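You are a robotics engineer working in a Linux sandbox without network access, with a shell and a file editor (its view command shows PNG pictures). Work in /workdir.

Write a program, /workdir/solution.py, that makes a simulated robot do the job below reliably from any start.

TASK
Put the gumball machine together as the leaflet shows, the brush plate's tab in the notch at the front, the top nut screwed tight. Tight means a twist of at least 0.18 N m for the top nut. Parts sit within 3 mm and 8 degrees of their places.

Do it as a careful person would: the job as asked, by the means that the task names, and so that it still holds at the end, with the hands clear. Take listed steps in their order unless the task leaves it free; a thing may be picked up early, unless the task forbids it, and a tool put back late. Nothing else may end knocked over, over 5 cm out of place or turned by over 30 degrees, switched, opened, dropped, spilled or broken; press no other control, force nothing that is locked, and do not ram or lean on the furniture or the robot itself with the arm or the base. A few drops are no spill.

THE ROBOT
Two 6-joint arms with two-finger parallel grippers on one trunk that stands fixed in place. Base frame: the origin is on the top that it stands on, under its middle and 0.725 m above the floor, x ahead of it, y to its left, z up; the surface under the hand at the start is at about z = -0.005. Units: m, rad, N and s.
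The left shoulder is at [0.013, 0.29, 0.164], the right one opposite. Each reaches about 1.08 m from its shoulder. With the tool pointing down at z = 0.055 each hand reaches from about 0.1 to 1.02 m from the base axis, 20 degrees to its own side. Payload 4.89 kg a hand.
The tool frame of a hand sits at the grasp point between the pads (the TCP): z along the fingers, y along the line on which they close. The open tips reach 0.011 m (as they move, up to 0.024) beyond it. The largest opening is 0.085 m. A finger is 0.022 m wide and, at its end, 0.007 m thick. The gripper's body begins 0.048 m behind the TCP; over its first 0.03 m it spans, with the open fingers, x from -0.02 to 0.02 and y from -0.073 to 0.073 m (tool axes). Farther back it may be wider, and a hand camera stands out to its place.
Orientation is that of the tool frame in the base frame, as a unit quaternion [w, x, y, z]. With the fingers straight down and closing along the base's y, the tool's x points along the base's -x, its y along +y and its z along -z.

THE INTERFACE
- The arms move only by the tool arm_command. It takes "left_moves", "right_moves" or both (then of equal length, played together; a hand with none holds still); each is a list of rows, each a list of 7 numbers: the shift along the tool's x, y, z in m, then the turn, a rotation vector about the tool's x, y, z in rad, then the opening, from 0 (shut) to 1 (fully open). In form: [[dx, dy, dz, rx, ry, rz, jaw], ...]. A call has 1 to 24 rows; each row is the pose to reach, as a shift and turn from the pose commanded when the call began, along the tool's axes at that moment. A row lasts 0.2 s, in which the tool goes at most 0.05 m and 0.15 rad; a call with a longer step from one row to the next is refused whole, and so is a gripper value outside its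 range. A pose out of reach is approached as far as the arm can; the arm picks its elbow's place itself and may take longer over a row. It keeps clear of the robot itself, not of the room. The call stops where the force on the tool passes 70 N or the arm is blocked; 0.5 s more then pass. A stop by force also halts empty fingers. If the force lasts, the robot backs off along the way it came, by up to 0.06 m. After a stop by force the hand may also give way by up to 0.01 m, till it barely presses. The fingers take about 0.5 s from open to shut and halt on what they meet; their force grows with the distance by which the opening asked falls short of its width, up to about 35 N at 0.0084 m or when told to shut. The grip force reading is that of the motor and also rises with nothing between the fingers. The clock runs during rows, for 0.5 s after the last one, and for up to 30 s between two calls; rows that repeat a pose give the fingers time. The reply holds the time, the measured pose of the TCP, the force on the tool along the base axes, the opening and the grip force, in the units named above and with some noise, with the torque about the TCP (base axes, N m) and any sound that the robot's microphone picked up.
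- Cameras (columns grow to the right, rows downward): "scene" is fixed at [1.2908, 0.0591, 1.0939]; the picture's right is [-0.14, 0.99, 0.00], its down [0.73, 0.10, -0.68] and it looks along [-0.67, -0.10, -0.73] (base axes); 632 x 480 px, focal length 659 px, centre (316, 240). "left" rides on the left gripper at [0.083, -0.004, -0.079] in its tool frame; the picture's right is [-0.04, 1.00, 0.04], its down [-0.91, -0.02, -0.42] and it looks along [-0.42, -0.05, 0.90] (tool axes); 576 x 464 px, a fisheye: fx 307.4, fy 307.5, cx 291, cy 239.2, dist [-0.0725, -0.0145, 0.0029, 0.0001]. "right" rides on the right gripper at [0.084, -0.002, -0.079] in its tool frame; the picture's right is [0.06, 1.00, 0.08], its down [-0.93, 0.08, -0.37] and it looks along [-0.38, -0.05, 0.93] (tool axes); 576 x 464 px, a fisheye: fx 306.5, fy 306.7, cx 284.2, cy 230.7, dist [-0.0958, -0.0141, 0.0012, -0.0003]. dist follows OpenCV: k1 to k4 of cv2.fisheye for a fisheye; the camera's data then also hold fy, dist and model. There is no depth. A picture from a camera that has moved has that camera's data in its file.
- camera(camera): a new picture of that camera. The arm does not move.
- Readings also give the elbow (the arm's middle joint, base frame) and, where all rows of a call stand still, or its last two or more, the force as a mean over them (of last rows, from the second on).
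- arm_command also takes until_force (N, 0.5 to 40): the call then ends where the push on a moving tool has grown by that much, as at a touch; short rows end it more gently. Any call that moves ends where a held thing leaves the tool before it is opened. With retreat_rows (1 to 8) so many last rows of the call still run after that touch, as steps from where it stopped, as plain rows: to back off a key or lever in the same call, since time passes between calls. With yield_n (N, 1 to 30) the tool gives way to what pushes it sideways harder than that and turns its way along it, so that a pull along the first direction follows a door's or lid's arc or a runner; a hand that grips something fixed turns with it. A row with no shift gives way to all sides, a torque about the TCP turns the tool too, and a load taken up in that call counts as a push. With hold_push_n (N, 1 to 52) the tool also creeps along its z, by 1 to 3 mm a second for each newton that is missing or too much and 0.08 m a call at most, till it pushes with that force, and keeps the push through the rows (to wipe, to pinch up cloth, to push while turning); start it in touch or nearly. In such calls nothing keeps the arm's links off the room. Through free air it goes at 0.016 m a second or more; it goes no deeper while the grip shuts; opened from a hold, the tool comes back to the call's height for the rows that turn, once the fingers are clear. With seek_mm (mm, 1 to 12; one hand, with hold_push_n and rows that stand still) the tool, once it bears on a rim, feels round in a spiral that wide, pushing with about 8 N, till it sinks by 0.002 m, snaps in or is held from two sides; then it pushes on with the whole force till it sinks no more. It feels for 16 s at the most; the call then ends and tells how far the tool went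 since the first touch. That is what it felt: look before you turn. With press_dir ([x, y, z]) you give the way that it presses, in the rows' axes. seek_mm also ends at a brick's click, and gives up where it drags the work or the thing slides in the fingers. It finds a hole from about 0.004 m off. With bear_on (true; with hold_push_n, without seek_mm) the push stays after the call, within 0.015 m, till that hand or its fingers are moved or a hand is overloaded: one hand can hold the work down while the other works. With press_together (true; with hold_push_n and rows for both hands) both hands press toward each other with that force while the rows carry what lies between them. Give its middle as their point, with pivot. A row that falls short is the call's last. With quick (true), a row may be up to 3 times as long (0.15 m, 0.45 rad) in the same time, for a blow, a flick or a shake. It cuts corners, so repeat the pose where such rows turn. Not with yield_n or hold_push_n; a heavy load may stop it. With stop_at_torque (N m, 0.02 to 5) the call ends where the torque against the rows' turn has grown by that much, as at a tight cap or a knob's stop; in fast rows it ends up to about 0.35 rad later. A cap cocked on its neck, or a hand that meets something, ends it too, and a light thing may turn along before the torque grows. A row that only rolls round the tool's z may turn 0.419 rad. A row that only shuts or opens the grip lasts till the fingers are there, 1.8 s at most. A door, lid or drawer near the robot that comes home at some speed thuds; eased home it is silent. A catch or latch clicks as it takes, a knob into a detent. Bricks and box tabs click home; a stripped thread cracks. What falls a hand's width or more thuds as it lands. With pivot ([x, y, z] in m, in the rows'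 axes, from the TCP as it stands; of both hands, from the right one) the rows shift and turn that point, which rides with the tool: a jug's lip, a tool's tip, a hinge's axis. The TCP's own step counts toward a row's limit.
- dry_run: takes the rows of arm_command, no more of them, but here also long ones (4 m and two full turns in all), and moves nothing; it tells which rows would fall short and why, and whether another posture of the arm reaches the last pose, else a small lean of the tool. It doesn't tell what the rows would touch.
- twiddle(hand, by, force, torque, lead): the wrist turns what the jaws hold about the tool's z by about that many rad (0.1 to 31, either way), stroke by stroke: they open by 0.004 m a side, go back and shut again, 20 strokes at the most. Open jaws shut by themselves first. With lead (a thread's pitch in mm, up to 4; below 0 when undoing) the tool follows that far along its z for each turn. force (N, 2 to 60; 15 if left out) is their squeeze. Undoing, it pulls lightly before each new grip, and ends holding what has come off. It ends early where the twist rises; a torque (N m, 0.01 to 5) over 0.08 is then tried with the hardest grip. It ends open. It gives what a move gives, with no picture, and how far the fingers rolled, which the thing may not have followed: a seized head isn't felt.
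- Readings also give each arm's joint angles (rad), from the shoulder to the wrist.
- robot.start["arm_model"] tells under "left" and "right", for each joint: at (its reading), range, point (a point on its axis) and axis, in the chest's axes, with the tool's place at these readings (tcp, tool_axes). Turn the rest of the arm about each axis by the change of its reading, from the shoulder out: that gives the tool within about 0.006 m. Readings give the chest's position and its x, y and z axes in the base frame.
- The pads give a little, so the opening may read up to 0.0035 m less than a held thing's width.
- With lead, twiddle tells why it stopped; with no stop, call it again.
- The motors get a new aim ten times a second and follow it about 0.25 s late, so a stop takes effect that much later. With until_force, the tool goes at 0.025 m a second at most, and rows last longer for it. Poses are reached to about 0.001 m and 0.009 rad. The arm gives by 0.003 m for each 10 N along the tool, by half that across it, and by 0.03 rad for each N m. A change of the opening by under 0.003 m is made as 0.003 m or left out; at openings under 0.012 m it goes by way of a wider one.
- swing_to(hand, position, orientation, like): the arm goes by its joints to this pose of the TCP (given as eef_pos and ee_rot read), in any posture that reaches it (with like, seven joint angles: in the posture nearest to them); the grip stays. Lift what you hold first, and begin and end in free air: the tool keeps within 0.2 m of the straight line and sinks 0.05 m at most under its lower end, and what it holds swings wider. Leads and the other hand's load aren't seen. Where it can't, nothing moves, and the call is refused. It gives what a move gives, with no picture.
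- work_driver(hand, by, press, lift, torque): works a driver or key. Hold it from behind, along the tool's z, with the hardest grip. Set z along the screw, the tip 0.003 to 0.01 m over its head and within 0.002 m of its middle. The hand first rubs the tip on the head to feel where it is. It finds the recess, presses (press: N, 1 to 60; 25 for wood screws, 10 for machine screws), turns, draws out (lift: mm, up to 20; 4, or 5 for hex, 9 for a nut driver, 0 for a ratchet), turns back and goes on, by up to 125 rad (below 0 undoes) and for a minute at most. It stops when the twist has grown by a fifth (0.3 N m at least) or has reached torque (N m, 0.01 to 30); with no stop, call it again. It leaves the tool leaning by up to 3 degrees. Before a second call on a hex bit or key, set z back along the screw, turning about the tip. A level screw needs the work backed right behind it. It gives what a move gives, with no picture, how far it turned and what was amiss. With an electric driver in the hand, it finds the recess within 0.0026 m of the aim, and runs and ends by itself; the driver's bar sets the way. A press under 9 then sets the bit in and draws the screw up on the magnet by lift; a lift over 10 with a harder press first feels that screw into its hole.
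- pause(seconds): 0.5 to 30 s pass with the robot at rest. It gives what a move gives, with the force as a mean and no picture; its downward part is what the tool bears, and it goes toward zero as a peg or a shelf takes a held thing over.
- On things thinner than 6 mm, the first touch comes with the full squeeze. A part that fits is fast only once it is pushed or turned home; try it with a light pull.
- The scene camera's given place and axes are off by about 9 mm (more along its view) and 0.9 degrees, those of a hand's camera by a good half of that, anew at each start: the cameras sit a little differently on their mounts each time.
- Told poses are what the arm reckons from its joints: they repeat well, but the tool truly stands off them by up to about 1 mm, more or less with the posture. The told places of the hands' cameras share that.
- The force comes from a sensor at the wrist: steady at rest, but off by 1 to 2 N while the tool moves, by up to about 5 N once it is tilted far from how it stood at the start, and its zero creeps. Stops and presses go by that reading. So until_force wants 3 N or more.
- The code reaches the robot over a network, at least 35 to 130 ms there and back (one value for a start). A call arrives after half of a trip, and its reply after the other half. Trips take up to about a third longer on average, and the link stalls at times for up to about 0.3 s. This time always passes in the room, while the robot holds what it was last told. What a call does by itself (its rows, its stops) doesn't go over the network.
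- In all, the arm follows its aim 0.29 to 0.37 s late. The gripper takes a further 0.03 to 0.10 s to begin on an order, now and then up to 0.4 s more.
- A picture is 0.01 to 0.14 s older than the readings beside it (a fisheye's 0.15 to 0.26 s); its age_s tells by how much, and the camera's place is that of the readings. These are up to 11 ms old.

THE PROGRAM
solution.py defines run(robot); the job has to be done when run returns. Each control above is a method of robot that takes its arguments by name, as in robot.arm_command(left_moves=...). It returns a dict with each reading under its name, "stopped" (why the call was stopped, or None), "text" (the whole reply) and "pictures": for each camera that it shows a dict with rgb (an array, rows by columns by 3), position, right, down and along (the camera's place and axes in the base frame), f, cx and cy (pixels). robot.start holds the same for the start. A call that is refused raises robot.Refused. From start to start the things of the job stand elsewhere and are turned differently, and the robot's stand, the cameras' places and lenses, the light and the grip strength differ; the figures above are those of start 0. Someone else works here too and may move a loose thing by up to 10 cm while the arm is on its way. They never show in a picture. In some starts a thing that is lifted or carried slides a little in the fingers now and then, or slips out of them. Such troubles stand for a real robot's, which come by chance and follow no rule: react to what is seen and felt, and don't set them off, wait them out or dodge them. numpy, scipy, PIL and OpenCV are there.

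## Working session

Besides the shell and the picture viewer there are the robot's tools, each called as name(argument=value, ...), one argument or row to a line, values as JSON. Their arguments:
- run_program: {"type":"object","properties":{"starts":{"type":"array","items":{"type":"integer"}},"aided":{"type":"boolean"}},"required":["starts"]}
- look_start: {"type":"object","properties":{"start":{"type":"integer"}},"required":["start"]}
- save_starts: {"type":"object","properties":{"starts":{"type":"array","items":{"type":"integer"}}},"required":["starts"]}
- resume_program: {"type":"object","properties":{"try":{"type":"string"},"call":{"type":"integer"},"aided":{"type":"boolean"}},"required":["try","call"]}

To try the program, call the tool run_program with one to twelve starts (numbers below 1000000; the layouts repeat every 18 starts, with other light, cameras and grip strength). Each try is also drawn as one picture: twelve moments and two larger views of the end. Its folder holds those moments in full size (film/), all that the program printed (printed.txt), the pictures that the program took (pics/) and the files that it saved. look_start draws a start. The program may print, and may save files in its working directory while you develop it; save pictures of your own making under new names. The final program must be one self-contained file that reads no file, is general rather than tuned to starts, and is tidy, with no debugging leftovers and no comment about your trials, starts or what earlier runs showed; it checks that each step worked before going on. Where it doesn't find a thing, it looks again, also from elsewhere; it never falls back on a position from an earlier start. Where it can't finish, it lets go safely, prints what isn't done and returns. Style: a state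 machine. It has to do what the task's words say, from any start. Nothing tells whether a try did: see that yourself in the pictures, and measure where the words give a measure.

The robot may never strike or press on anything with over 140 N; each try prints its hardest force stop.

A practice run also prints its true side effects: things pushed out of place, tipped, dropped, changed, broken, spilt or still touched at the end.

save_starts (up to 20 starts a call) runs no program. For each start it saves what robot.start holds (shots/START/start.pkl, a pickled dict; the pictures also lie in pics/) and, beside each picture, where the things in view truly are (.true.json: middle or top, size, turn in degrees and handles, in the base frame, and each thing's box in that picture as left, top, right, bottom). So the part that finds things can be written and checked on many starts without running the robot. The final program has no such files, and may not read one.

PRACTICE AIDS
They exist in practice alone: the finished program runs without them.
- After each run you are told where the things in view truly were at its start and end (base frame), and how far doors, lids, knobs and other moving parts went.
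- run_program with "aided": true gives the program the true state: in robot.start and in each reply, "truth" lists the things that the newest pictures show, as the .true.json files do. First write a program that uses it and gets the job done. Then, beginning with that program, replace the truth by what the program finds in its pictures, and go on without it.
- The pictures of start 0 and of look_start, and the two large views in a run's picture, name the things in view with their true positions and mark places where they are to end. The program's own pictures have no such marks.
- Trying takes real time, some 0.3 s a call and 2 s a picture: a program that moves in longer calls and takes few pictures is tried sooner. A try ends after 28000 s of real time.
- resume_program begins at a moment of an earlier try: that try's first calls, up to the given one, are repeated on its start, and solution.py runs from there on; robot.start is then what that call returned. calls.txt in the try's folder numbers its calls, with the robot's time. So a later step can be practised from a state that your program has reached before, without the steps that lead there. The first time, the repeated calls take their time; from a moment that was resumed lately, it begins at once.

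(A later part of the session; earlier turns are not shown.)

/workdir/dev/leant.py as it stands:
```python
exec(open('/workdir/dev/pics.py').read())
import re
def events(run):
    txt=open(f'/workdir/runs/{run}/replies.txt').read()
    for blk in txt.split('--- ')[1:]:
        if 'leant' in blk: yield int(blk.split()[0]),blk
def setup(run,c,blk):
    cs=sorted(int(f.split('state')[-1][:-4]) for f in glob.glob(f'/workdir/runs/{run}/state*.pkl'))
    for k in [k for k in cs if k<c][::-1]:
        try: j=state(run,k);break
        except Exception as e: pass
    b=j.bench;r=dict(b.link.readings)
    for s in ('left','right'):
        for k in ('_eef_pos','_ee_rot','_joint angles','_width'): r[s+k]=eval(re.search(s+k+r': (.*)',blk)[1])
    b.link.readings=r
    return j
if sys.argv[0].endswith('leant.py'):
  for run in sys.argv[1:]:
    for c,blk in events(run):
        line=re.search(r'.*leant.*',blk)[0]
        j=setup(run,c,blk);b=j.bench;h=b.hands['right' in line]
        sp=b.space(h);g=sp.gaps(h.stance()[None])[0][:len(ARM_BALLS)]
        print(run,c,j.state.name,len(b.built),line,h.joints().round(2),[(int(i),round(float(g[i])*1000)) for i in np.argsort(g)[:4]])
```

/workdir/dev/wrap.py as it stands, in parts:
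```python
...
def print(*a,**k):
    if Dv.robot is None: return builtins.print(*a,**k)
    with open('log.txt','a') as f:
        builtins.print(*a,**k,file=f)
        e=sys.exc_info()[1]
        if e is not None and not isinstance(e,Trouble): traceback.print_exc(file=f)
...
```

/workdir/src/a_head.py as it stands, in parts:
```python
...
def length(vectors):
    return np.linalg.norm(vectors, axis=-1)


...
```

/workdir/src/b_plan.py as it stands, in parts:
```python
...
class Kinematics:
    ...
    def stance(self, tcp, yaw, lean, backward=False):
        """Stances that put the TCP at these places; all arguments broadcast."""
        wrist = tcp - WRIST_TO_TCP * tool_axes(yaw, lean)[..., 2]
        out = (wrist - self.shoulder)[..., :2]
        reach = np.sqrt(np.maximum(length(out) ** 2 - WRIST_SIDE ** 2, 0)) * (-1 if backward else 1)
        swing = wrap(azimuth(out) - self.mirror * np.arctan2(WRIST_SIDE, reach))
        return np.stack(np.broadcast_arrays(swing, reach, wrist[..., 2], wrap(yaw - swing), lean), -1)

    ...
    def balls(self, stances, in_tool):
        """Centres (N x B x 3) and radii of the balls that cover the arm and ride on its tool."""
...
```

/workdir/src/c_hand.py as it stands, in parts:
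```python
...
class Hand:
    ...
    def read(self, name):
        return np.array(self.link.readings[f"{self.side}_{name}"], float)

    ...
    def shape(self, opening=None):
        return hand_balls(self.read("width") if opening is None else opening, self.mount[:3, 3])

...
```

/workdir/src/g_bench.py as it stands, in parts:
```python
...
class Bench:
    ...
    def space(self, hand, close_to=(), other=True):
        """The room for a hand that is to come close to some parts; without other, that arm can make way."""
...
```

```bash
cd /workdir && python dev/leant.py 076_start620 076_start638 2>&1 | tail -20; python dev/t_mast.py 2>&1 | tail -40; cat src/b_plan.py
```

```text
076_start620 431 NEXT 5 the left upper arm leant on something, up to 30 N [-1.08 -0.76  2.18  1.42  1.57 -0.17] [(4, 36), (3, 43), (23, 63), (24, 68)]
076_start620 433 NEXT 5 the left upper arm leant on something, up to 17 N [-0.38 -0.57  2.12  1.55  1.57  0.53] [(21, 99), (20, 137), (22, 140), (19, 143)]
076_start620 580 INSPECT 6 the left upper arm leant on something, up to 32 N [-1.12 -0.87  2.22  1.35  1.57 -0.44] [(23, 28), (24, 32), (22, 42), (4, 42)]
076_start620 582 INSPECT 6 the left upper arm leant on something, up to 30 N [-0.35 -0.65  2.16  1.51  1.57  0.34] [(21, 96), (20, 133), (19, 138), (22, 140)]
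076_start638 309 NEXT 5 the left upper arm leant on something, up to 35 N [-1.07 -0.74  2.16  1.42  1.57 -0.16] [(4, 46), (3, 54), (23, 69), (24, 74)]
076_start638 311 NEXT 5 the left upper arm leant on something, up to 10 N [-0.38 -0.56  2.11  1.54  1.57  0.53] [(21, 102), (20, 140), (22, 142), (19, 145)]
   free 076_start620 429 [-0.96  -0.869] 39 (np.int64(22), array([ 72., -79., 118.]), np.float64(0.42))
076_start620 431 up to 30 N [-0.96  -0.869] [-1.084 -0.756] end 86 (np.int64(23), array([  92., -124.,   57.]), np.float64(0.45)) path 39 (np.int64(22), array([ 72., -79., 118.]), np.float64(0.42)) left_force: [-0.1, -0.1, -0.9]
076_start620 433 up to 17 N [-1.084 -0.756] [-0.384 -0.572] end 123 (np.int64(21), array([ 43., -75., 325.]), np.float64(0.52)) path 81 (np.int64(21), array([  76., -124.,  188.]), np.float64(0.48)) left_force: [-1.0, 0.5, -0.5]
   free 076_start620 565 [-0.998 -0.911] 30 (np.int64(22), array([ 68., -70., 104.]), np.float64(0.41))
   free 076_start620 571 [-0.951 -0.864] 40 (np.int64(22), array([ 72., -79., 121.]), np.float64(0.43))
076_start620 580 up to 32 N [-0.939 -0.846] [-1.117 -0.869] end 52 (np.int64(23), array([ 82., -87.,  49.]), np.float64(0.42)) path 44 (np.int64(22), array([ 75., -82., 125.]), np.float64(0.43)) left_force: [-0.8, -0.1, -0.3]
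076_start620 582 up to 30 N [-1.117 -0.869] [-0.347 -0.653] end 120 (np.int64(21), array([ 30., -33., 337.]), np.float64(0.51)) path 47 (np.int64(21), array([ 68., -89., 181.]), np.float64(0.45)) left_force: [-0.4, 0.3, -0.2]
076_start638 309 up to 35 N [-0.932 -0.845] [-1.072 -0.738] end 92 (np.int64(23), array([  95., -129.,   61.]), np.float64(0.46)) path 44 (np.int64(22), array([ 74., -82., 128.]), np.float64(0.43)) left_force: [-0.3, -0.5, -0.7]
076_start638 311 up to 10 N [-1.072 -0.738] [-0.382 -0.56 ] end 125 (np.int64(21), array([ 44., -80., 325.]), np.float64(0.52)) path 86 (np.int64(21), array([  75., -130.,  191.]), np.float64(0.48)) left_force: [-0.5, -0.1, -0.8]
   free 076_start638 340 [-0.972 -0.869] 40 (np.int64(22), array([ 73., -79., 113.]), np.float64(0.42))
   free 076_start638 342 [-0.951 -0.873] 37 (np.int64(22), array([ 71., -76., 122.]), np.float64(0.42))
044_start152 303 up to 31 N [-0.955 -0.857] [-1.077 -0.744] end 90 (np.int64(23), array([  94., -127.,   60.]), np.float64(0.46)) path 42 (np.int64(22), array([ 74., -81., 119.]), np.float64(0.43)) left_force: [-0.4, -0.4, -0.5]
044_start152 305 up to 19 N [-1.077 -0.744] [-0.398 -0.564] end 123 (np.int64(21), array([ 45., -83., 320.]), np.float64(0.52)) path 85 (np.int64(21), array([  75., -130.,  187.]), np.float64(0.48)) left_force: [-0.5, 0.1, -0.1]
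   free 044_start152 312 [-0.96  -0.867] 39 (np.int64(22), array([ 73., -78., 117.]), np.float64(0.43))
044_start152 329 up to 26 N [-0.953 -0.846] [-1.115 -0.867] end 52 (np.int64(23), array([ 82., -88.,  50.]), np.float64(0.42)) path 45 (np.int64(22), array([ 75., -85., 120.]), np.float64(0.43)) left_force: [-0.6, -0.4, -0.1]
044_start152 331 up to 24 N [-1.115 -0.867] [-0.349 -0.651] end 119 (np.int64(21), array([ 32., -33., 337.]), np.float64(0.51)) path 48 (np.int64(21), array([ 68., -90., 181.]), np.float64(0.45)) left_force: [-0.6, -0.2, -0.1]
041_start80 300 up to 26 N [-0.944 -0.855] [-1.063 -0.742] end 90 (np.int64(23), array([  93., -128.,   66.]), np.float64(0.46)) path 42 (np.int64(22), array([ 73., -81., 124.]), np.float64(0.43)) left_force: [-0.2, -0.4, -0.1]
041_start80 302 up to 22 N [-1.063 -0.742] [-0.389 -0.557] end 125 (np.int64(21), array([ 45., -83., 323.]), np.float64(0.52)) path 85 (np.int64(21), array([  76., -130.,  182.]), np.float64(0.48)) left_force: [0.0, 0.4, -0.3]
   free 041_start80 311 [-0.946 -0.862] 40 (np.int64(22), array([ 73., -78., 123.]), np.float64(0.43))
   free 041_start80 318 [-0.955 -0.871] 38 (np.int64(22), array([ 72., -77., 120.]), np.float64(0.42))

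# ---------------------------------------------------------------------------------------------
# Arm kinematics and path planning
#
# A "stance" is (swing, reach, height, turn, lean): the azimuth of the arm's plane, the place of
# the wrist in that plane, the azimuth (from that plane) toward which the hand's back leans, and
# that lean. With a positive lean the hand's camera comes to stand over the finger tips.
# ---------------------------------------------------------------------------------------------

UPPER_ARM, FOREARM, WRIST_SIDE, WRIST_OUT, WRIST_TO_TCP = 0.425, 0.392, 0.134, 0.1, 0.242
SWING, REACH, HEIGHT, TURN, LEAN = range(5)
STANCE_METRES = np.array([0.6, 1.0, 1.0, 0.22, 0.26])
MAX_OPENING = 0.085
PAD_HALF_WIDTH, PAD_TIP = 0.011, 0.0235

# Balls that cover an arm: share of the upper arm, of the forearm, offset sideways and along
# the second wrist axis, radius.
ARM_BALLS = np.array(
    [(0, 0, side, 0, 0.063) for side in (0.0, 0.06, 0.1, 0.13, 0.158)]
    + [(along, 0, 0.138, 0, 0.043 if 0.3 < along < 0.75 else 0.055) for along in np.linspace(0.1, 0.9, 16)]
    + [(1, 0, side, 0, 0.068) for side in (0.155, 0.11, 0.06, 0.02)]
    + [(1, along, 0.007, 0, 0.046 if along > 0.2 else 0.058) for along in np.linspace(0.14, 0.88, 8)]
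    + [(1, 0.95, -0.028, 0, 0.048)] + [(1, 1, side, 0, 0.05) for side in (-0.022, 0.03, 0.08)]
    + [(1, 1, WRIST_SIDE - 0.02, -0.035, 0.048)] + [(1, 1, WRIST_SIDE, out, 0.05) for out in (-0.028, 0.015, 0.055)])
SHOULDER_BALLS, UPPER_BALLS, FOREARM_BALLS = 5, 21, 30

# Balls (x, y, z, radius) that cover the mast between the arms.
MAST_BALLS = np.array(
    [(0, 0, 0.03, 0.06), (0.04, 0, 0.08, 0.04), (-0.05, 0, 0.09, 0.04), (-0.09, 0, 0.09, 0.04)]
    + [(-0.01 - 0.165 * up, 0, 0.09 + 0.69 * up, 0.023) for up in np.linspace(0, 1, 28)]
    + [(-0.13, y, 0.85, 0.07) for y in (-0.05, 0.05)])


def tool_axes(yaw, lean):
    """Tool axes (columns) of a hand whose back leans toward the azimuth yaw."""
    yaw, lean = np.broadcast_arrays(yaw, lean)
    back, cos, sin = heading(yaw), np.cos(lean)[..., None], np.sin(lean)[..., None]
    return np.stack([sin * UP - cos * back, heading(yaw + np.pi / 2), -sin * back - cos * UP], -1)


def raised(stances, rise):
    return stances + rise * np.eye(5)[HEIGHT]


def pad_tip(opening):
    """How far the finger tips reach beyond the TCP; they swing on links of 57 mm."""
    return PAD_TIP - 0.057 + np.sqrt(0.057 ** 2 - (opening / 2 - 0.0052) ** 2)


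def finger_solids(opening):
    """Corners (tool frame) of convex bodies that cover what a hand's camera sees of the hand."""
    half, tip = opening / 2, pad_tip(opening) + 0.0005
    pad = 0.0115, [(half, tip), (half + 0.008, tip), (half + 0.014, tip - 0.005),
                   (half + 0.014, tip - 0.04), (half, tip - 0.04)]
    inner_link = 0.02, [(half + 0.003, tip - 0.038), (half + 0.016, tip - 0.038), (0.025, -0.065), (0.003, -0.06)]
    outer_link = 0.012, [(half + 0.01, tip - 0.041), (half + 0.032, tip - 0.044), (0.064 + half / 4, -0.066),
                         (0.02, -0.08)]
    palm = 0.016, [(0, -0.047), (0.03, -0.047), (0.06, -0.08), (0, -0.08)]
    return [np.array([(x, side * y, z) for x in (-depth, depth) for y, z in corners])
            for depth, corners in (pad, inner_link, outer_link, palm) for side in (1, -1)]


def hand_balls(opening, camera):
    """Balls (x, y, z, radius) in the tool frame that cover a hand; the pads come last."""
    half = opening / 2
    balls = [(0, 0, z, 0.05) for z in (-0.262, -0.23, -0.195, -0.16)]
    balls += [(0, 0, -0.122, 0.045), (0, 0, -0.072, 0.03), (-0.044, 0, -0.098, 0.028),
              (camera[0], camera[1], camera[2] - 0.022, 0.026)]
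    for y, z, radius in ((0.05, -0.08, 0.026), (0.05, -0.055, 0.026), (half + 0.018, -0.03, 0.023),
                         (half + 0.006, -0.008, 0.015), (half + 0.005, 0.011, 0.016)):
        balls += [(0, y, z, radius), (0, -y, z, radius)]
    return np.array(balls)


class Kinematics:
    """One arm; the left one is the mirror image of the right one."""

    def __init__(self, side, start):
        model = start["arm_model"][side]
        self.mirror = 1 if side == "right" else -1
        self.shoulder = np.add(model["point"][0], start["chest position"])
        self.limits = np.delete(model["range"], 2, 0) + [0.07, -0.07]

    def stance(self, tcp, yaw, lean, backward=False):
        """Stances that put the TCP at these places; all arguments broadcast."""
        wrist = tcp - WRIST_TO_TCP * tool_axes(yaw, lean)[..., 2]
        out = (wrist - self.shoulder)[..., :2]
        reach = np.sqrt(np.maximum(length(out) ** 2 - WRIST_SIDE ** 2, 0)) * (-1 if backward else 1)
        swing = wrap(azimuth(out) - self.mirror * np.arctan2(WRIST_SIDE, reach))
        return np.stack(np.broadcast_arrays(swing, reach, wrist[..., 2], wrap(yaw - swing), lean), -1)

    def stance_of(self, pose, backward=False):
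        lean = np.arctan2(pose[2, 0], -pose[2, 2])
        return self.stance(pose[:3, 3], azimuth(pose[:3, 1]) - np.pi / 2, lean, backward)

    def tool(self, stances):
        """TCP and tool axes."""
        swing, reach, height, turn, lean = np.moveaxis(stances, -1, 0)
        axes = tool_axes(swing + turn, lean)
        wrist = (self.shoulder * [1, 1, 0] + reach[..., None] * heading(swing) + height[..., None] * UP
                 + self.mirror * WRIST_SIDE * heading(swing + np.pi / 2))
        return wrist + WRIST_TO_TCP * axes[..., 2], axes

    def pose(self, stance):
        return frame(*self.tool(stance))

    def joints(self, stances):
        """Joint angles of stances (N x 5), and their ease: how far within the arm's range they lie."""
        swing, reach, height, turn, lean = stances.T
        axes = tool_axes(self.mirror * turn, lean)
        pitch = np.arctan2(-axes[:, 0, 2], -axes[:, 2, 2])
        outward = np.stack([np.cos(pitch), 0 * pitch, -np.sin(pitch)], -1)
        ahead = reach - WRIST_OUT * outward[:, 0]
        above = height - WRIST_OUT * outward[:, 2] - self.shoulder[2]
        bend = (ahead ** 2 + above ** 2 - UPPER_ARM ** 2 - FOREARM ** 2) / (2 * UPPER_ARM * FOREARM)
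        elbow = np.arccos(np.clip(bend, -1, 1))
        lift = np.arctan2(ahead, above) - np.arctan2(FOREARM * np.sin(elbow),
                                                     UPPER_ARM + FOREARM * np.cos(elbow))
        roll = np.arctan2(np.sum(outward * axes[..., 1], -1), -np.sum(outward * axes[..., 0], -1))
        joints = np.stack([self.mirror * swing, lift, elbow, lift + elbow - pitch,
                           np.arccos(axes[:, 1, 2]), roll], -1)
        inside = np.min(np.minimum(joints - self.limits[:, 0], self.limits[:, 1] - joints), -1)
        return joints, np.min([inside, elbow - 0.3, np.abs(reach) - 0.06, 2.47 - joints[:, 4]], 0)

    def balls(self, stances, in_tool):
        """Centres (N x B x 3) and radii of the balls that cover the arm and ride on its tool."""
        joints, _ = self.joints(stances)
        ahead = heading(stances[:, SWING])

        def in_plane(angle):
            return np.sin(angle)[:, None] * ahead + np.cos(angle)[:, None] * UP

        forearm = joints[:, 1] + joints[:, 2]
        links = np.stack([UPPER_ARM * in_plane(joints[:, 1]), FOREARM * in_plane(forearm),
                          self.mirror * heading(stances[:, SWING] + np.pi / 2),
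                          in_plane(forearm - joints[:, 3] + np.pi / 2)], 1)
        tcp, axes = self.tool(stances)
        centres = np.concatenate([self.shoulder + ARM_BALLS[:, :4] @ links,
                                  tcp[:, None] + in_tool[:, :3] @ axes.transpose(0, 2, 1)], 1)
        return centres, np.concatenate([ARM_BALLS[:, 4], in_tool[:, 3]])


def ball_gaps(centres, others, radii):
    """Distance of each centre (N x B x 3) from the nearest of other balls (M x 3 or N x M x 3)."""
    squares = (np.sum(centres ** 2, -1)[..., None] + np.sum(others ** 2, -1)[..., None, :]
               - 2 * centres @ np.swapaxes(others, -1, -2))
    return np.min(np.sqrt(np.maximum(squares, 0)) - radii, -1)


class Space:
    """The free room of one arm, with paths through it.

    posts are upright cylinders (x, y, radius, top, whether the gripper is meant to come close);
    solids are convex, each given by its planes (outward normal, offset); balls cover the rest of
    the robot; load covers what the hand holds; swing is where the arm stands now.
    """

    CLUTTER_HEIGHT = 0.045

    def __init__(self, arm, swing, hand, load, table, posts, solids, balls):
        self.arm, self.table, self.solids = arm, table, solids
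        self.in_tool = np.concatenate([hand, load])
        self.posts = posts
        self.balls = np.concatenate([balls, MAST_BALLS])
        self.load_from = len(ARM_BALLS) + len(hand)
        self.random = np.random.default_rng(0)
        self.swings = [self.last_swing(swing, sense) for sense in (-1, 1)]

    def last_swing(self, swing, sense):
        """How far the arm can swing before its shoulder meets something."""
        stances = np.outer(swing + sense * all_round(120), np.eye(5)[SWING]) + (0, 0.4, 0.6, 0, 0)
        gaps = self.gaps(stances)[:, :SHOULDER_BALLS].min(1)
        return stances[np.append(np.flatnonzero(gaps < min(0.004, gaps[0] - 0.001)), -1)[0], SWING]

    def clearance(self, stances):
        """The least of the arm's ease and its gaps to anything else."""
        shape, stances = np.shape(stances)[:-1], np.reshape(stances, (-1, 5))
        result = np.where(np.searchsorted(self.swings, stances[:, SWING]) == 1, self.arm.joints(stances)[1], -1)
        reached = np.flatnonzero(result > -0.1)
        for first in range(0, len(reached), 200):
            batch = reached[first:first + 200]
            result[batch] = np.minimum(result[batch], self.gaps(stances[batch]).min(1))
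        return result.reshape(shape)

    def gaps(self, stances):
        centres, radii = self.arm.balls(stances, self.in_tool)
        gaps = ball_gaps(centres, self.balls[:, :3], self.balls[:, 3])

        def limit(balls, distance):
            gaps[:, balls] = np.minimum(gaps[:, balls], distance)

        for x, y, radius, top, close in self.posts:
            balls = slice(len(ARM_BALLS) + 4 if close else None)
            aside, above = length(centres[:, balls, :2] - (x, y)) - radius, centres[:, balls, 2] - top
            limit(balls, np.hypot(np.maximum(aside, 0), np.maximum(above, 0)))
        for planes in self.solids:
            limit(slice(None), np.max(centres @ planes[:, :3].T - planes[:, 3], -1))
        links, hand = slice(SHOULDER_BALLS, len(ARM_BALLS)), slice(len(ARM_BALLS), self.load_from - 4)
        limit(links, centres[:, links, 2] - self.table - self.CLUTTER_HEIGHT)
        limit(hand, centres[:, hand, 2] - self.table + 0.04)
        limit(slice(self.load_from, None), centres[:, self.load_from:, 2] - self.table)
        wrist, gripper = slice(FOREARM_BALLS, None), slice(len(ARM_BALLS) + 4, None)
        foot = self.arm.shoulder - np.outer([0.06, 0.13], UP)
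        limit(wrist, ball_gaps(centres[:, wrist], foot, np.array([0.075, 0.1])))
        limit(wrist, ball_gaps(centres[:, wrist], centres[:, :UPPER_BALLS], radii[:UPPER_BALLS]))
        forearm = slice(UPPER_BALLS, FOREARM_BALLS + 3)
        limit(gripper, ball_gaps(centres[:, gripper], centres[:, forearm], radii[forearm]))
        gaps -= radii
        gaps[:, :SHOULDER_BALLS + 2] *= 4       # the shoulder moves on a fixed circle: it needs less room
        return gaps

    @staticmethod
    def line(start, goal, step=0.012):
        count = int(length((goal - start) * STANCE_METRES) / step) + 2
        return np.linspace(start, goal, count)

    def checker(self, start, goal, berth):
        """A test of stances on a way between two ends, near which the berth may be narrower."""
        ends = np.array([start, goal])
        room = self.clearance(ends)

        def passable(stances):
            apart = length((stances[:, None] - ends) * STANCE_METRES)
            needed = np.where(apart < 0.05, room, np.maximum(room, 0) + 0.25 * (apart - 0.05)).min(1) - 0.003
            return (np.all(np.abs(np.diff(stances, axis=0)) < 1)
                    and np.all((self.clearance(stances) >= np.minimum(berth, needed)) | (apart[:, 0] < 0.02)))
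        return passable

    def path(self, start, goal):
        """Stances from start to goal with as wide a berth as can be had, or None."""
        if self.clearance(goal) < -0.05 or self.gaps(goal[None]).min() < 0:
            return None

        def free(first, second):
            return passable(self.line(first, second))

        for berth, search in ((0.04, self.arch), (0.025, self.arch), (0.025, self.tree),
                              (0.012, self.arch), (0.012, self.tree), (0.002, self.tree)):
            passable = self.checker(start, goal, berth)
            path = search(start, goal, free)
            if path:
                return self.shortened(path, free)
        return None

    @staticmethod
    def arch(start, goal, free):
        """Up, across and down, as low as will do; a hand that leans less turns more freely."""
        for lean, rise in itertools.product((90 * DEG, 49 * DEG), (0.0, 0.05, 0.1, 0.16, 0.22)):
            first, last = start.copy(), goal.copy()
            first[HEIGHT] = last[HEIGHT] = max(start[HEIGHT], goal[HEIGHT]) + rise
            first[LEAN], last[LEAN] = min(start[LEAN], lean), min(goal[LEAN], lean)
            if free(first, last) and free(start, first) and free(last, goal):
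                return [start, first, last, goal]
        return None

    def tree(self, start, goal, free):
        """Two random trees, grown from both ends till they meet."""
        low, high = np.minimum(start, goal), np.maximum(start, goal)
        low = np.minimum(low, [low[SWING] - 0.7, 0.15, 0.3, -2.9, 35 * DEG])
        high = np.maximum(high, [high[SWING] + 0.7, 0.75, 0.72, 2.9, 0])
        trees = [[[start]], [[goal]]]
        for attempt in range(500):
            target = self.random.uniform(low, high)
            tips = {}
            for which in (attempt % 2, 1 - attempt % 2):
                branches = trees[which]
                apart = length((np.array([branch[-1] for branch in branches]) - target) * STANCE_METRES)
                branch = branches[np.argmin(apart)]
                for stance in self.line(branch[-1], target, 0.08)[1:]:
                    if not free(branch[-1], stance):
                        break
                    branch = branch + [stance]
                    branches.append(branch)
                tips[which], target = branch, branch[-1]
            if np.allclose(tips[0][-1], tips[1][-1]):
                return tips[0] + tips[1][-2::-1]
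        return None

    @staticmethod
    def shortened(path, free):
        kept, here = [path[0]], 0
        while here < len(path) - 1:
            here = next(there for there in range(len(path) - 1, here, -1)
                        if there == here + 1 or free(path[here], path[there]))
            kept.append(path[here])
        return kept
```

```bash
cd /workdir && ls runs/076_start638 | grep -v state | head -20; grep -n "leant" -B22 -A6 runs/076_start638/replies.txt | head -70; grep -n -i "base" runs/076_start638/log.txt | tail -30
```

```text
calls.txt
film
film.png
log.txt
overview.pkl
pic000.pkl
pic001.pkl
pic002.pkl
pic003.pkl
pic004.pkl
pic005.pkl
pic006.pkl
pic007.pkl
pic008.pkl
pic009.pkl
pic010.pkl
pic011.pkl
pic012.pkl
pic013.pkl
pic014.pkl
4920-taken
4921---- 309 arm_command {}
4922-time: 601.9
4923-left_eef_pos: [0.2746, 0.5322, 0.2926]
4924-left_ee_rot: [0.0, -0.439, 0.898, -0.002]
4925-left_force: [-0.3, -0.5, -0.7]
4926-left_mean force: [-0.46, -0.36, -0.68]
4927-left_moment: [0.06, -0.04, 0.04]
4928-left_width: 0.0847
4929-left_grasp_force: 0.1
4930-left_joint angles: [-1.072, -0.738, 0.0, 2.164, 1.424, 1.567, -0.162]
4931-left_elbow: [-0.0711, 0.166, 0.4781]
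4932-right_eef_pos: [0.0152, -0.1836, 0.4178]
4933-right_ee_rot: [0.0, 0.228, 0.974, -0.002]
4934-right_force: [0.3, -0.1, 0.9]
4935-right_mean force: [0.22, -0.24, 0.66]
4936-right_moment: [0.04, 0.06, 0.0]
4937-right_width: 0.0851
4938-right_grasp_force: 0.1
4939-right_joint angles: [1.169, -0.651, 0.0, 1.806, 1.152, 1.571, 1.63]
4940-right_elbow: [-0.0472, -0.6539, 0.5021]
4941-left joints allow a turn about the tool's z of: [2.793, -3.142]
4942:the left upper arm leant on something, up to 35 N
4943-chest position: [0.0001, -0.0, 0.1639]
4944-chest axes: [[1.0, 0.0, 0.0001], [0.0, 1.0, 0.0001], [-0.0001, -0.0001, 1.0]]
4945-hardest press of base, trunk or arm so far: 34 N
4946---- 310 camera {'camera': 'left'}
4947-taken
4948---- 311 arm_command {}
4949-time: 604.8
4950-left_eef_pos: [0.3562, 0.3947, 0.2914]
4951-left_ee_rot: [-0.002, -0.44, 0.898, 0.0]
4952-left_force: [-0.5, -0.1, -0.8]
4953-left_mean force: [-0.43, -0.35, -0.75]
4954-left_moment: [0.0, -0.07, 0.06]
4955-left_width: 0.0847
4956-left_grasp_force: 0.0
4957-left_joint angles: [-0.382, -0.56, 0.0, 2.107, 1.543, 1.571, 0.527]
4958-left_elbow: [-0.1471, 0.3288, 0.5239]
4959-right_eef_pos: [0.0151, -0.1837, 0.4178]
4960-right_ee_rot: [0.0, 0.228, 0.974, -0.002]
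4961-right_force: [0.1, 0.0, 0.7]
4962-right_mean force: [0.23, -0.25, 0.74]
4963-right_moment: [0.01, 0.03, 0.0]
4964-right_width: 0.0851
4965-right_grasp_force: 0.1
4966-right_joint angles: [1.169, -0.653, 0.0, 1.806, 1.152, 1.571, 1.63]
4967-right_elbow: [-0.0469, -0.6549, 0.5019]
4968-left joints allow a turn about the tool's z of: [3.491, -2.443]
4969:the left upper arm leant on something, up to 10 N
4970-chest position: [0.0001, -0.0, 0.1639]
4971-chest axes: [[1.0, 0.0, 0.0], [0.0, 1.0, 0.0], [0.0, 0.0, 1.0]]
4972-hardest press of base, trunk or arm so far: 34 N
4973---- 312 camera {'camera': 'left'}
4974-taken
4975---- 313 arm_command {}
5:    fit base pic 15 agree 0.83 seen 1.93 shift [1.8 0.8 0.5] yaw 0.3 true-est [-1. -1.  0.] tall -1 yaw 0
16:    fit base pic 20 agree 0.00 seen 0.00 shift [0. 0. 0.] yaw 0.0 true-est [-1. -1.  1.] tall -1 yaw 0
26:    fit base pic 25 agree 0.85 seen 2.23 shift [ 0.1  0.1 -0.6] yaw -0.2 true-est [-1. -1.  2.] tall -1 yaw 0
32:    fit base pic 28 agree 0.79 seen 2.00 shift [0.1 0.2 0.1] yaw 0.5 true-est [-1. -1.  1.] tall -1 yaw -0
43:    fit base pic 33 agree 0.00 seen 0.00 shift [0. 0. 0.] yaw 0.0 true-est [-1. -1.  1.] tall -1 yaw -0
53:    fit base pic 38 agree 0.83 seen 2.01 shift [-0.2  0.7  0.7] yaw -0.2 true-est [-1. -2.  0.] tall -1 yaw -0
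59:    fit base pic 41 agree 0.81 seen 1.98 shift [ 0.1 -1.9  0.4] yaw -0.1 true-est [-1.  0.  1.] tall -1 yaw 0
70:    fit base pic 46 agree 0.98 seen 0.52 shift [ 0.1 -0.1  0. ] yaw 0.1 true-est [-1.  0.  1.] tall -1 yaw -0
79:    fit base pic 51 agree 0.91 seen 2.56 shift [-0.1  0.1  0.2] yaw -0.0 true-est [-1.  0.  1.] tall -1 yaw 0
85:    fit base pic 54 agree 0.77 seen 1.98 shift [-0.5 -0.1 -0.1] yaw -0.0 true-est [-1.  0.  1.] tall -1 yaw 0
96:    fit base pic 59 agree 0.00 seen 0.00 shift [0. 0. 0.] yaw 0.0 true-est [-1.  0.  1.] tall -1 yaw 0
114:    fit base pic 64 agree 0.63 seen 2.49 shift [-1.5 -1.   1.6] yaw -0.6 true-est [ 1.  0. -1.] tall -1 yaw 1
120:    fit base pic 67 agree 0.73 seen 2.00 shift [ 1.7 -0.2  2.1] yaw -0.2 true-est [-1.  0. -1.] tall -1 yaw 1
131:    fit base pic 72 agree 0.77 seen 0.40 shift [0.1 0.4 0. ] yaw -1.1 true-est [-1.  0.  1.] tall -1 yaw 2
138:    fit base pic 77 agree 0.75 seen 2.97 shift [0.1 0.4 0.6] yaw 0.3 true-est [-1.  0.  0.] tall -1 yaw 1
144:    fit base pic 80 agree 0.75 seen 2.00 shift [-0.2 -0.5  0.5] yaw 0.4 true-est [-1.  1.  1.] tall -1 yaw 0
155:    fit base pic 85 agree 0.00 seen 0.00 shift [0. 0. 0.] yaw 0.0 true-est [-1.  1.  1.] tall -1 yaw 0
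163:    fit base pic 90 agree 0.73 seen 0.37 shift [-0.9  0.2  1.2] yaw 0.3 true-est [-0.  1. -0.] tall -1 yaw -0
```

```bash
cd /workdir && cat src/g_bench.py
```

```text
# ---------------------------------------------------------------------------------------------
# The bench: what stands where, and how the arms get about
# ---------------------------------------------------------------------------------------------

PARTS = (WHEEL, PLATE, SLEEVE, GASKET, GLOBE, LID, NUT)
HIGH_WRIST, HOVER, LOW = 0.66, 0.1, 0.04
WORK_RADIUS, TALLEST = 0.53, 0.28       # farther from the base, things so tall may stand unseen
ARMS_APART = 0.01                       # the robot lets its arms come no closer


class Bench:
    """things holds the base and the parts on the table; built lists those on the machine.

    Parts that were handled may have fallen over.
    """

    def __init__(self, robot):
        self.link = Link(robot)
        self.hands = [Hand(self.link, side) for side in ("left", "right")]
        self.scale, self.table = 1.06, -0.005
        self.things, self.handled, self.built, self.leaflets, self.overview = {}, set(), [], [], []

    def other(self, hand):
        return self.hands[hand is self.hands[0]]

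    def view(self, hand, picture, close=False):
        """With close, the view is of what is at the fingers: the arms can only be behind that."""
        balls = np.concatenate([hand.balls()[:2 + len(ARM_BALLS)], self.other(hand).balls(), MAST_BALLS])
        fingers = [apply(hand.pose(), corners) for corners in finger_solids(hand.read("width"))]
        return View(picture, hand.lens, balls[:0 if close else None], fingers)

    def look(self, hand, close=False):
        return self.view(hand, self.link.call("camera", camera=hand.side)["pictures"][hand.side], close)

    # Moving

    def space(self, hand, close_to=(), other=True):
        """The room for a hand that is to come close to some parts; without other, that arm can make way."""
        posts = [(*thing.post(), part in close_to or thing.part in close_to)
                 for part, thing in self.things.items() if part is not BASE]
        if BASE in self.things:
            base = self.things[BASE]
            posts += [(*base.position[:2], radius * self.scale * MM, base.point(height)[2], BASE in close_to)
                      for radius, height in [(80, 70), (48, 98), (8, 232)] + [(67, 200)] * (GLOBE in self.built)]
        balls = self.other(hand).balls()[:None if other else 3]
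        balls[3:, 3] += ARMS_APART
        return Space(hand.arm, hand.stance()[SWING], hand.shape(), hand.load_shape(), self.table, posts,
                     [leaflet.planes() for leaflet in self.leaflets], balls)

    def travel(self, hand, stance, close_to=()):
        path = self.space(hand, close_to).path(hand.stance(), stance)
        if path is None:
            raise Trouble(f"no free way for the {hand.side} arm")
        hand.follow(path)

    def carry(self, hand, goal, keep_off):
        """Take the load to a tool pose: low over the table where there is room, and up only that far from it."""
        ends = hand.stance(), hand.arm.stance_of(goal)
        first, last = (np.array([*apply(hand.arm.pose(end), hand.load.position), end[SWING] + end[TURN], end[LEAN]])
                       for end in ends)
        keep_off = min(keep_off, length((first - last)[:2]))
        passable = self.space(hand, other=False).checker(*ends, 0.012)
        for height, aside, share, lean in itertools.product(
                (LOW, 0.07, 0.11, 0.16), (0, 0.6, -0.6, 1.2, -1.2), (1, 0.5, 0), (90 * DEG, 49 * DEG)):
            beside = (last[:3] + keep_off * heading(azimuth(first - last) + aside))[:2]
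            level, yaw, lean = self.table + height, first[3] + share * (last - first)[3], min(lean, last[4])
            route = np.array([first, (*first[:2], level, first[3], lean), (*beside, level, yaw, lean),
                              (*beside, last[2], yaw, lean), last])
            route = route[[True, *(np.abs(np.diff(route[:-1], axis=0)).max(1) > 0.02), True]]
            stances = hand.stances_for(np.concatenate([np.linspace(*leg, 30) for leg in itertools.pairwise(route)]))
            if passable(stances):
                self.make_way(hand, stances[::-15][::-1])
                if self.space(hand).checker(*ends, 0.012)(stances):
                    return hand.follow(route, hand.stances_for)
        self.make_way(hand, ends[1:])
        self.travel(hand, ends[1])

    def make_way(self, hand, stances):
        """Put the other arm where it leaves this hand room for these stances and the ways between them."""
        idle = self.other(hand)
        route = np.concatenate([np.linspace(*leg, 6) for leg in itertools.pairwise([hand.stance(), *stances])])
        centres, radii = hand.arm.balls(route, hand.shape())
        parked = np.array([idle.stance()] + [(swing, reach, HIGH_WRIST, idle.stance()[TURN], 0)
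                                             for swing in np.arange(-2.6, 2.61, 0.13) for reach in (0.2, 0.4)])
        idle_centres, idle_radii = idle.arm.balls(parked, idle.shape())
        room = np.min(ball_gaps(idle_centres, centres.reshape(-1, 3), np.tile(radii, len(route))) - idle_radii, 1)
        space = self.space(idle)
        turning = np.linspace(parked * [0, 1, 1, 1, 1] + parked[0] * [1, 0, 0, 0, 0], parked, 12)[2:]
        free = self.space(idle, other=False).clearance(turning).min(0) > 0.02
        worth = np.minimum(room, 0.12) - 0.03 * np.abs(parked[:, SWING] - parked[0, SWING]) - 1.0 * ~free
        for best in np.argsort(-worth)[:3]:
            if worth[best] < min(room[0], 0.12) + 0.005:
                return
            path = space.path(parked[0], parked[best])
            if path:
                return idle.follow(path)

    def room_to_unknown(self, hand, stances):
        """How far the hand keeps from whatever stands outside of the work area."""
        centres, radii = hand.arm.balls(stances, hand.shape())
        room = centres[..., 2] - self.table - TALLEST
        if BASE in self.things:
            room = np.maximum(room, WORK_RADIUS - length((centres - self.things[BASE].position)[..., :2]))
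        return (room - radii)[:, len(ARM_BALLS):].min(1)

    def look_at(self, point, distance, taken=()):
        """A view of a point from above, from as far as can be from the views that were taken."""
        yaws, leans, farther = map(np.ravel, np.meshgrid(all_round(24), np.array([0, 25, 45]) * DEG, (0, 0.09, 0.22)))
        axes, options = tool_axes(yaws, leans), []
        for hand in self.hands:
            eyes = point - (distance + farther[:, None]) * (axes @ hand.mount[:3, 2])
            stances = hand.arm.stance(eyes - axes @ hand.mount[:3, 3], yaws, leans)
            room = np.minimum(self.space(hand, other=False).clearance(stances), self.room_to_unknown(hand, stances))
            worth = 4 * np.minimum(room, 0.04) - 0.06 * length((stances - hand.stance()) * STANCE_METRES)
            worth += np.min([length(eyes - view.eye) for view in taken] or [0], 0) - 3.5 * farther
            options += [(worth[at], hand, stances[at]) for at in np.flatnonzero(room > 0.012)]
        for _, hand, stance in sorted(options, key=lambda option: -option[0])[:12:3]:
            with contextlib.suppress(Trouble):
                self.make_way(hand, [stance])
                self.travel(hand, stance)
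                return self.look(hand)
        raise Trouble("no place to look from")

    # Finding

    def look_round(self):
        """Raise both hands over all that may stand on the table, look about, and calibrate the cameras."""
        views = {hand: [self.view(hand, self.link.robot.start["pictures"][hand.side])] for hand in self.hands}
        for hand in self.hands:
            start, high = hand.stance(), hand.stance()
            high[HEIGHT] = HIGH_WRIST
            upward = np.linspace(start, high, 12)
            high[REACH] = np.clip(start[REACH], 0.3, 0.58) if start[REACH] > 0 else -0.22
            hand.follow([start, *upward[hand.arm.joints(upward)[1] > 0][-1:], high])
        for hand, own in views.items():
            stance = hand.stance()
            sense = 1 if stance[TURN] > 0 else -1
            for turn, lean in ((2.2, 40), (1.1, -5), (0, 45), (-1.1, -5), (-2.2, 40)):
                stance[[TURN, LEAN]] = sense * turn, lean * DEG
                with contextlib.suppress(Trouble):
                    self.travel(hand, stance)
                    own.append(self.look(hand))
            self.draw_in(hand)
            calibrate_aim(own)
            calibrate_place(own, hand.mount, hand.read("width"))
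            for view in own:
                view.clear = view.unblocked()
            calibrate_colour(own)
        return sum(views.values(), [])

    def draw_in(self, hand):
        """Bring the hand upright and near its shoulder; an arm that reaches backward comes round to the front."""
        stance = hand.stance()
        backward = stance[REACH] < 0
        stance[[REACH, HEIGHT, LEAN]] = (-0.2, 0.74, 0) if backward else (0.35, HIGH_WRIST, 0)
        self.travel(hand, stance)
        if backward:
            stance[REACH] = 0.2
            hand.swing_to(stance)

    def may_lie(self, part, place):
        """A part of this machine lies near its base (other nuts lie farther off); only a ring lies round a part."""
        apart = {other: length((thing.position - place)[:2]) for other, thing in self.things.items()
                 if other is not part and (part is not GASKET or other is BASE)}
        return (apart.get(BASE, 0) < {NUT: 0.48, GLOBE: 1.2}.get(part, 0.65)
                and all(distance > other.radius * MM * (0.85 if other in (BASE, PLATE) else 1)
                        for other, distance in apart.items()))

    def on_machine(self, point):
        return length((point - self.things[BASE].position)[:2]) < 0.06

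    def find(self, part, views, loose=False, where=lambda place: True):
        """Search the views for a part on the table; whether it was found."""
        def allowed(place):
            return where(place) and self.may_lie(part, place)

        found = [search(views, looks, self.scale, self.table, allowed, loose)
                 for looks in [part] + (FALLEN.get(part, []) if part in self.handled else [])]
        if any(found):
            self.things[part] = max(filter(None, found), key=lambda thing: merit(thing, nearest_views(views, thing)))
        return any(found)

    def hunt(self, parts, views, middle, **limits):
        """Find these parts, looking from ever more places round the middle where they don't show."""
        spots = [middle + reach * out for reach, count in ((0, 1), (0.2, 5), (0.4, 9))
                 for out in heading(all_round(count))]

        def known(spot):
            points = spot + 0.07 * heading(all_round(12))
            return sum(np.mean(sample(view.clear * (view.paper < 0.5), view.pixels(points), cv2.INTER_NEAREST))
                       / length(view.eye - spot) ** 2 for view in views)

        missing = [part for part in parts if not self.find(part, views, **limits)]
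        while missing and spots:
            spots.sort(key=lambda spot: known(spot) + 15 * length(spot - middle))
            with contextlib.suppress(Trouble):
                views.append(self.look_at(spots.pop(0), 0.36 if {BASE, GLOBE}.isdisjoint(missing) else 0.46))
                missing = [part for part in missing if not self.find(part, views, **limits)]
        if missing:
            raise Trouble("not found: " + ", ".join(part.name for part in missing))

    def track_down(self, part, views, middle):
        """Find a part that has moved, and make sure of it in two new views."""
        tried = []
        while len(tried) < 7:
            self.hunt([part], views, middle, where=lambda place: all(length(place[:2] - old) > 0.02 for old in tried))
            tried.append(self.things[part].middle[:2])
            views = views + self.look_twice(self.things[part].middle, 0.2 + 1.5 * part.radius * MM)
            if self.find(part, views[-2:], where=lambda place: length(place[:2] - tried[-1]) < 0.06):
                return
        raise Trouble(f"the {part.name} does not show clearly")

    def look_twice(self, point, distance):
        first = self.look_at(point, distance)
        return [first, self.look_at(point, distance, taken=[first])]

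    def survey(self):
        views = self.look_round()
        self.leaflets = find_leaflets(views, np.array([hand.balls()[1, :3] for hand in self.hands]))
        plain = [self.things[part] for part in (BASE, WHEEL, LID, GASKET) if self.find(part, views, loose=True)]
        if plain:
            self.scale, self.table = np.median([(thing.scale, thing.position[2]) for thing in plain], 0)
        self.find(GLOBE, views)
        self.hunt([BASE], views, np.array([0.45, 0, self.table]))
        self.overview = views + self.measure_base(views)
        self.leaflets = [replace(leaflet, table=self.table) for leaflet in self.leaflets]
        self.hunt([GLOBE, WHEEL, LID, GASKET, SLEEVE, PLATE, NUT], self.overview, self.things[BASE].position)

    def free_spots(self, part):
        """Places where the table is bare, those with much room and near the part first."""
        base, here = self.things[BASE].position, np.append(self.things[part].middle[:2], self.table)
        spots = np.concatenate([centre + reach * heading(all_round(1 + int(100 * reach)))
                                for centre, reaches in ((base, (0.19, 0.24, 0.29, 0.35)), (here, (0, 0.06, 0.12)))
                                for reach in reaches])
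        room = np.min([length(spots - thing.position) - other.radius * self.scale * MM
                       for other, thing in self.things.items() if other is not part], 0) - part.radius * MM
        worth = np.minimum(room, 0.1) - 0.25 * length(spots - here)
        patch = np.concatenate([(part.radius + 35) * MM * share * heading(all_round(10)) for share in (0.2, 0.6, 1)])
        return (spots[at] for at in np.argsort(-worth) if room[at] > 0.04 and all(
            share_of(self.overview, point[None], lambda view: view.table) > 0.6 for point in spots[at] + patch))

    def measure_base(self, far_views=()):
        """Take the base's place and front from close by, the first time its size and height too; the views for it."""
        views, freedom = [], on_the_level(BASE) if self.overview else on_the_level(BASE, 0.001, 0.005)
        while len(views) < 6:
            views.append(self.look_at(self.things[BASE].point(70), 0.34, taken=views))
            base = self.things[BASE].fitted(views, freedom, 0.006)
            if base.judged(views[-1:]).agreement < 0.4:
                views = views[-1:]
                self.hunt([BASE], views, base.position)
                far_views = []
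                continue
            sides = [replace(base, pose=base.pose @ upright((0, 0, 0), turn)) for turn in all_round(4)]
            chrome = [np.mean([0.5] + [1 - red for view in [*views, *far_views] for red in face_colours(side, view)])
                      for side in sides]
            if len(views) >= 3 and np.diff(np.sort(chrome))[-1] > 0.25:
                self.things[BASE] = sides[np.argmax(chrome)]
                self.scale, self.table = base.scale, base.position[2]
                return views
        raise Trouble("the front of the base was not made out")


def face_colours(base, view):
    """Which points on the base's front are red in a view: on the coin plate, none are."""
    points = at_height(polyline((62, -15), (62, 15)), 42) * MM
    facing = unit(apply(inverse(base.pose), view.eye) - points * base.scale)[:, 0] > 0.12
    pixels = view.pixels(apply(base.sized, points))
    return np.float32(sample(view.red, pixels, cv2.INTER_NEAREST))[
        facing & (sample(view.clear, pixels, cv2.INTER_NEAREST) > 0)]
```

```bash
cd /workdir && cat > /tmp/q.py <<'E'
exec(open('/workdir/dev/leant.py').read())
for run in ('076_start638','076_start620'):
  for c,blk in events(run):
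    j=setup(run,c,blk);b=j.bench;h=b.hands[0]
    sp=b.space(h);C,R=h.arm.balls(h.stance()[None],h.shape());C=C[0]
    print(run,c,h.stance().round(2),'swings',np.round(sp.swings,2))
    for k in (3,4,5,6):
        print('  ball',k,C[k].round(3),'posts',[round(float(np.hypot(max(length(C[k,:2]-p[:2])-p[2],0),max(C[k,2]-p[3],0))-R[k])*1e3) for p in map(np.array,sp.posts)],'solids',[round(float(np.max(C[k]@p[:,:3].T-p[:,3])-R[k])*1e3) for p in sp.solids],'balls',round(float(np.min(length(sp.balls[:,:3]-C[k])-sp.balls[:,3])-R[k])*1e3))
  print(b.leaflets)
E
python /tmp/q.py; ls runs/076_start638/film; rm -f /tmp/v.png; cp runs/076_start638/film/$(ls runs/076_start638/film | sed -n 9p) /tmp/v.png
```

```text
076_start638 309 [ 1.07  0.2   0.53 -0.16  0.  ] swings [-3.8   1.17]
  ball 3 [0.174 0.357 0.164] posts [181, 58, 58, 74, 13] solids [317, 241] balls 288
  ball 4 [0.199 0.344 0.164] posts [160, 57, 57, 73, 11] solids [304, 249] balls 285
  ball 5 [0.167 0.328 0.195] posts [204, 107, 107, 110, 49] solids [345, 279] balls 276
  ball 6 [0.16  0.315 0.212] posts [216, 129, 130, 125, 65] solids [359, 294] balls 267
076_start638 311 [0.38 0.27 0.53 0.53 0.  ] swings [-3.8   1.17]
  ball 3 [0.109 0.299 0.164] posts [210, 118, 134, 161, 100] solids [371, 313] balls 216
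  ball 4 [0.119 0.274 0.164] posts [198, 130, 146, 174, 113] solids [362, 335] balls 194
  ball 5 [0.091 0.284 0.2  ] posts [251, 167, 179, 193, 132] solids [412, 340] balls 217
  ball 6 [0.08  0.279 0.219] posts [271, 188, 198, 204, 144] solids [432, 347] balls 219
[Leaflet(x=np.float64(0.5909702240405341), y=np.float64(-0.24176171585460227), facing=np.float64(3.1160993296905355), width=np.float64(0.41622109252221173), table=np.float64(-0.01152720466723705)), Leaflet(x=np.float64(0.5664983650410675), y=np.float64(0.7914339091215908), facing=np.float64(2.90847004494088), width=np.float64(0.41756158336675747), table=np.float64(-0.01152720466723705))]
076_start620 431 [ 1.08  0.2   0.53 -0.17 -0.  ] swings [-3.79  1.13]
  ball 3 [0.175 0.359 0.164] posts [181, 55, 55, 71, 11] solids [320, 241] balls 289
  ball 4 [0.199 0.345 0.164] posts [159, 55, 54, 69, 9] solids [307, 249] balls 286
  ball 5 [0.168 0.329 0.195] posts [202, 104, 105, 107, 47] solids [342, 280] balls 276
  ball 6 [0.161 0.315 0.212] posts [214, 127, 127, 122, 63] solids [356, 295] balls 267
076_start620 433 [ 0.39  0.26  0.53  0.53 -0.  ] swings [-3.8   1.17]
  ball 3 [0.109 0.3   0.164] posts [209, 116, 132, 158, 98] solids [369, 314] balls 216
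  ball 4 [0.12  0.274 0.164] posts [197, 128, 144, 172, 112] solids [359, 337] balls 194
  ball 5 [0.091 0.283 0.2  ] posts [250, 165, 177, 191, 130] solids [410, 342] balls 217
  ball 6 [0.079 0.279 0.219] posts [270, 186, 196, 202, 143] solids [429, 349] balls 219
076_start620 580 [ 1.11  0.16  0.52 -0.43 -0.  ] swings [-3.81  1.22]
  ball 3 [0.177 0.363 0.164] posts [57, 58, 74, 14] solids [324, 237] balls 293
  ball 4 [0.202 0.35  0.164] posts [55, 55, 71, 10] solids [312, 243] balls 292
  ball 5 [0.169 0.33  0.192] posts [105, 107, 113, 52] solids [338, 279] balls 276
  ball 6 [0.162 0.314 0.206] posts [127, 129, 130, 70] solids [352, 295] balls 265
076_start620 582 [ 0.35  0.23  0.52  0.33 -0.  ] swings [-3.79  1.19]
  ball 3 [0.104 0.298 0.164] posts [126, 143, 170, 110] solids [373, 317] balls 213
  ball 4 [0.114 0.271 0.164] posts [138, 156, 184, 124] solids [364, 340] balls 191
  ball 5 [0.083 0.281 0.198] posts [175, 189, 205, 144] solids [416, 346] balls 213
  ball 6 [0.07  0.277 0.216] posts [196, 208, 217, 158] solids [436, 353] balls 215
[Leaflet(x=np.float64(0.5903760761871251), y=np.float64(-0.23942274940952302), facing=np.float64(3.119860832080761), width=np.float64(0.41210292067208026), table=np.float64(-0.009254183935872644)), Leaflet(x=np.float64(0.5661814955565918), y=np.float64(0.7916949240279392), facing=np.float64(2.9111353390319046), width=np.float64(0.41342022198756867), table=np.float64(-0.009254183935872644))]
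00_0s.png
01_29s.png
02_84s.png
03_121s.png
04_154s.png
05_196s.png
06_264s.png
07_327s.png
08_408s.png
09_506s.png
10_716s.png
11_898s.png
```

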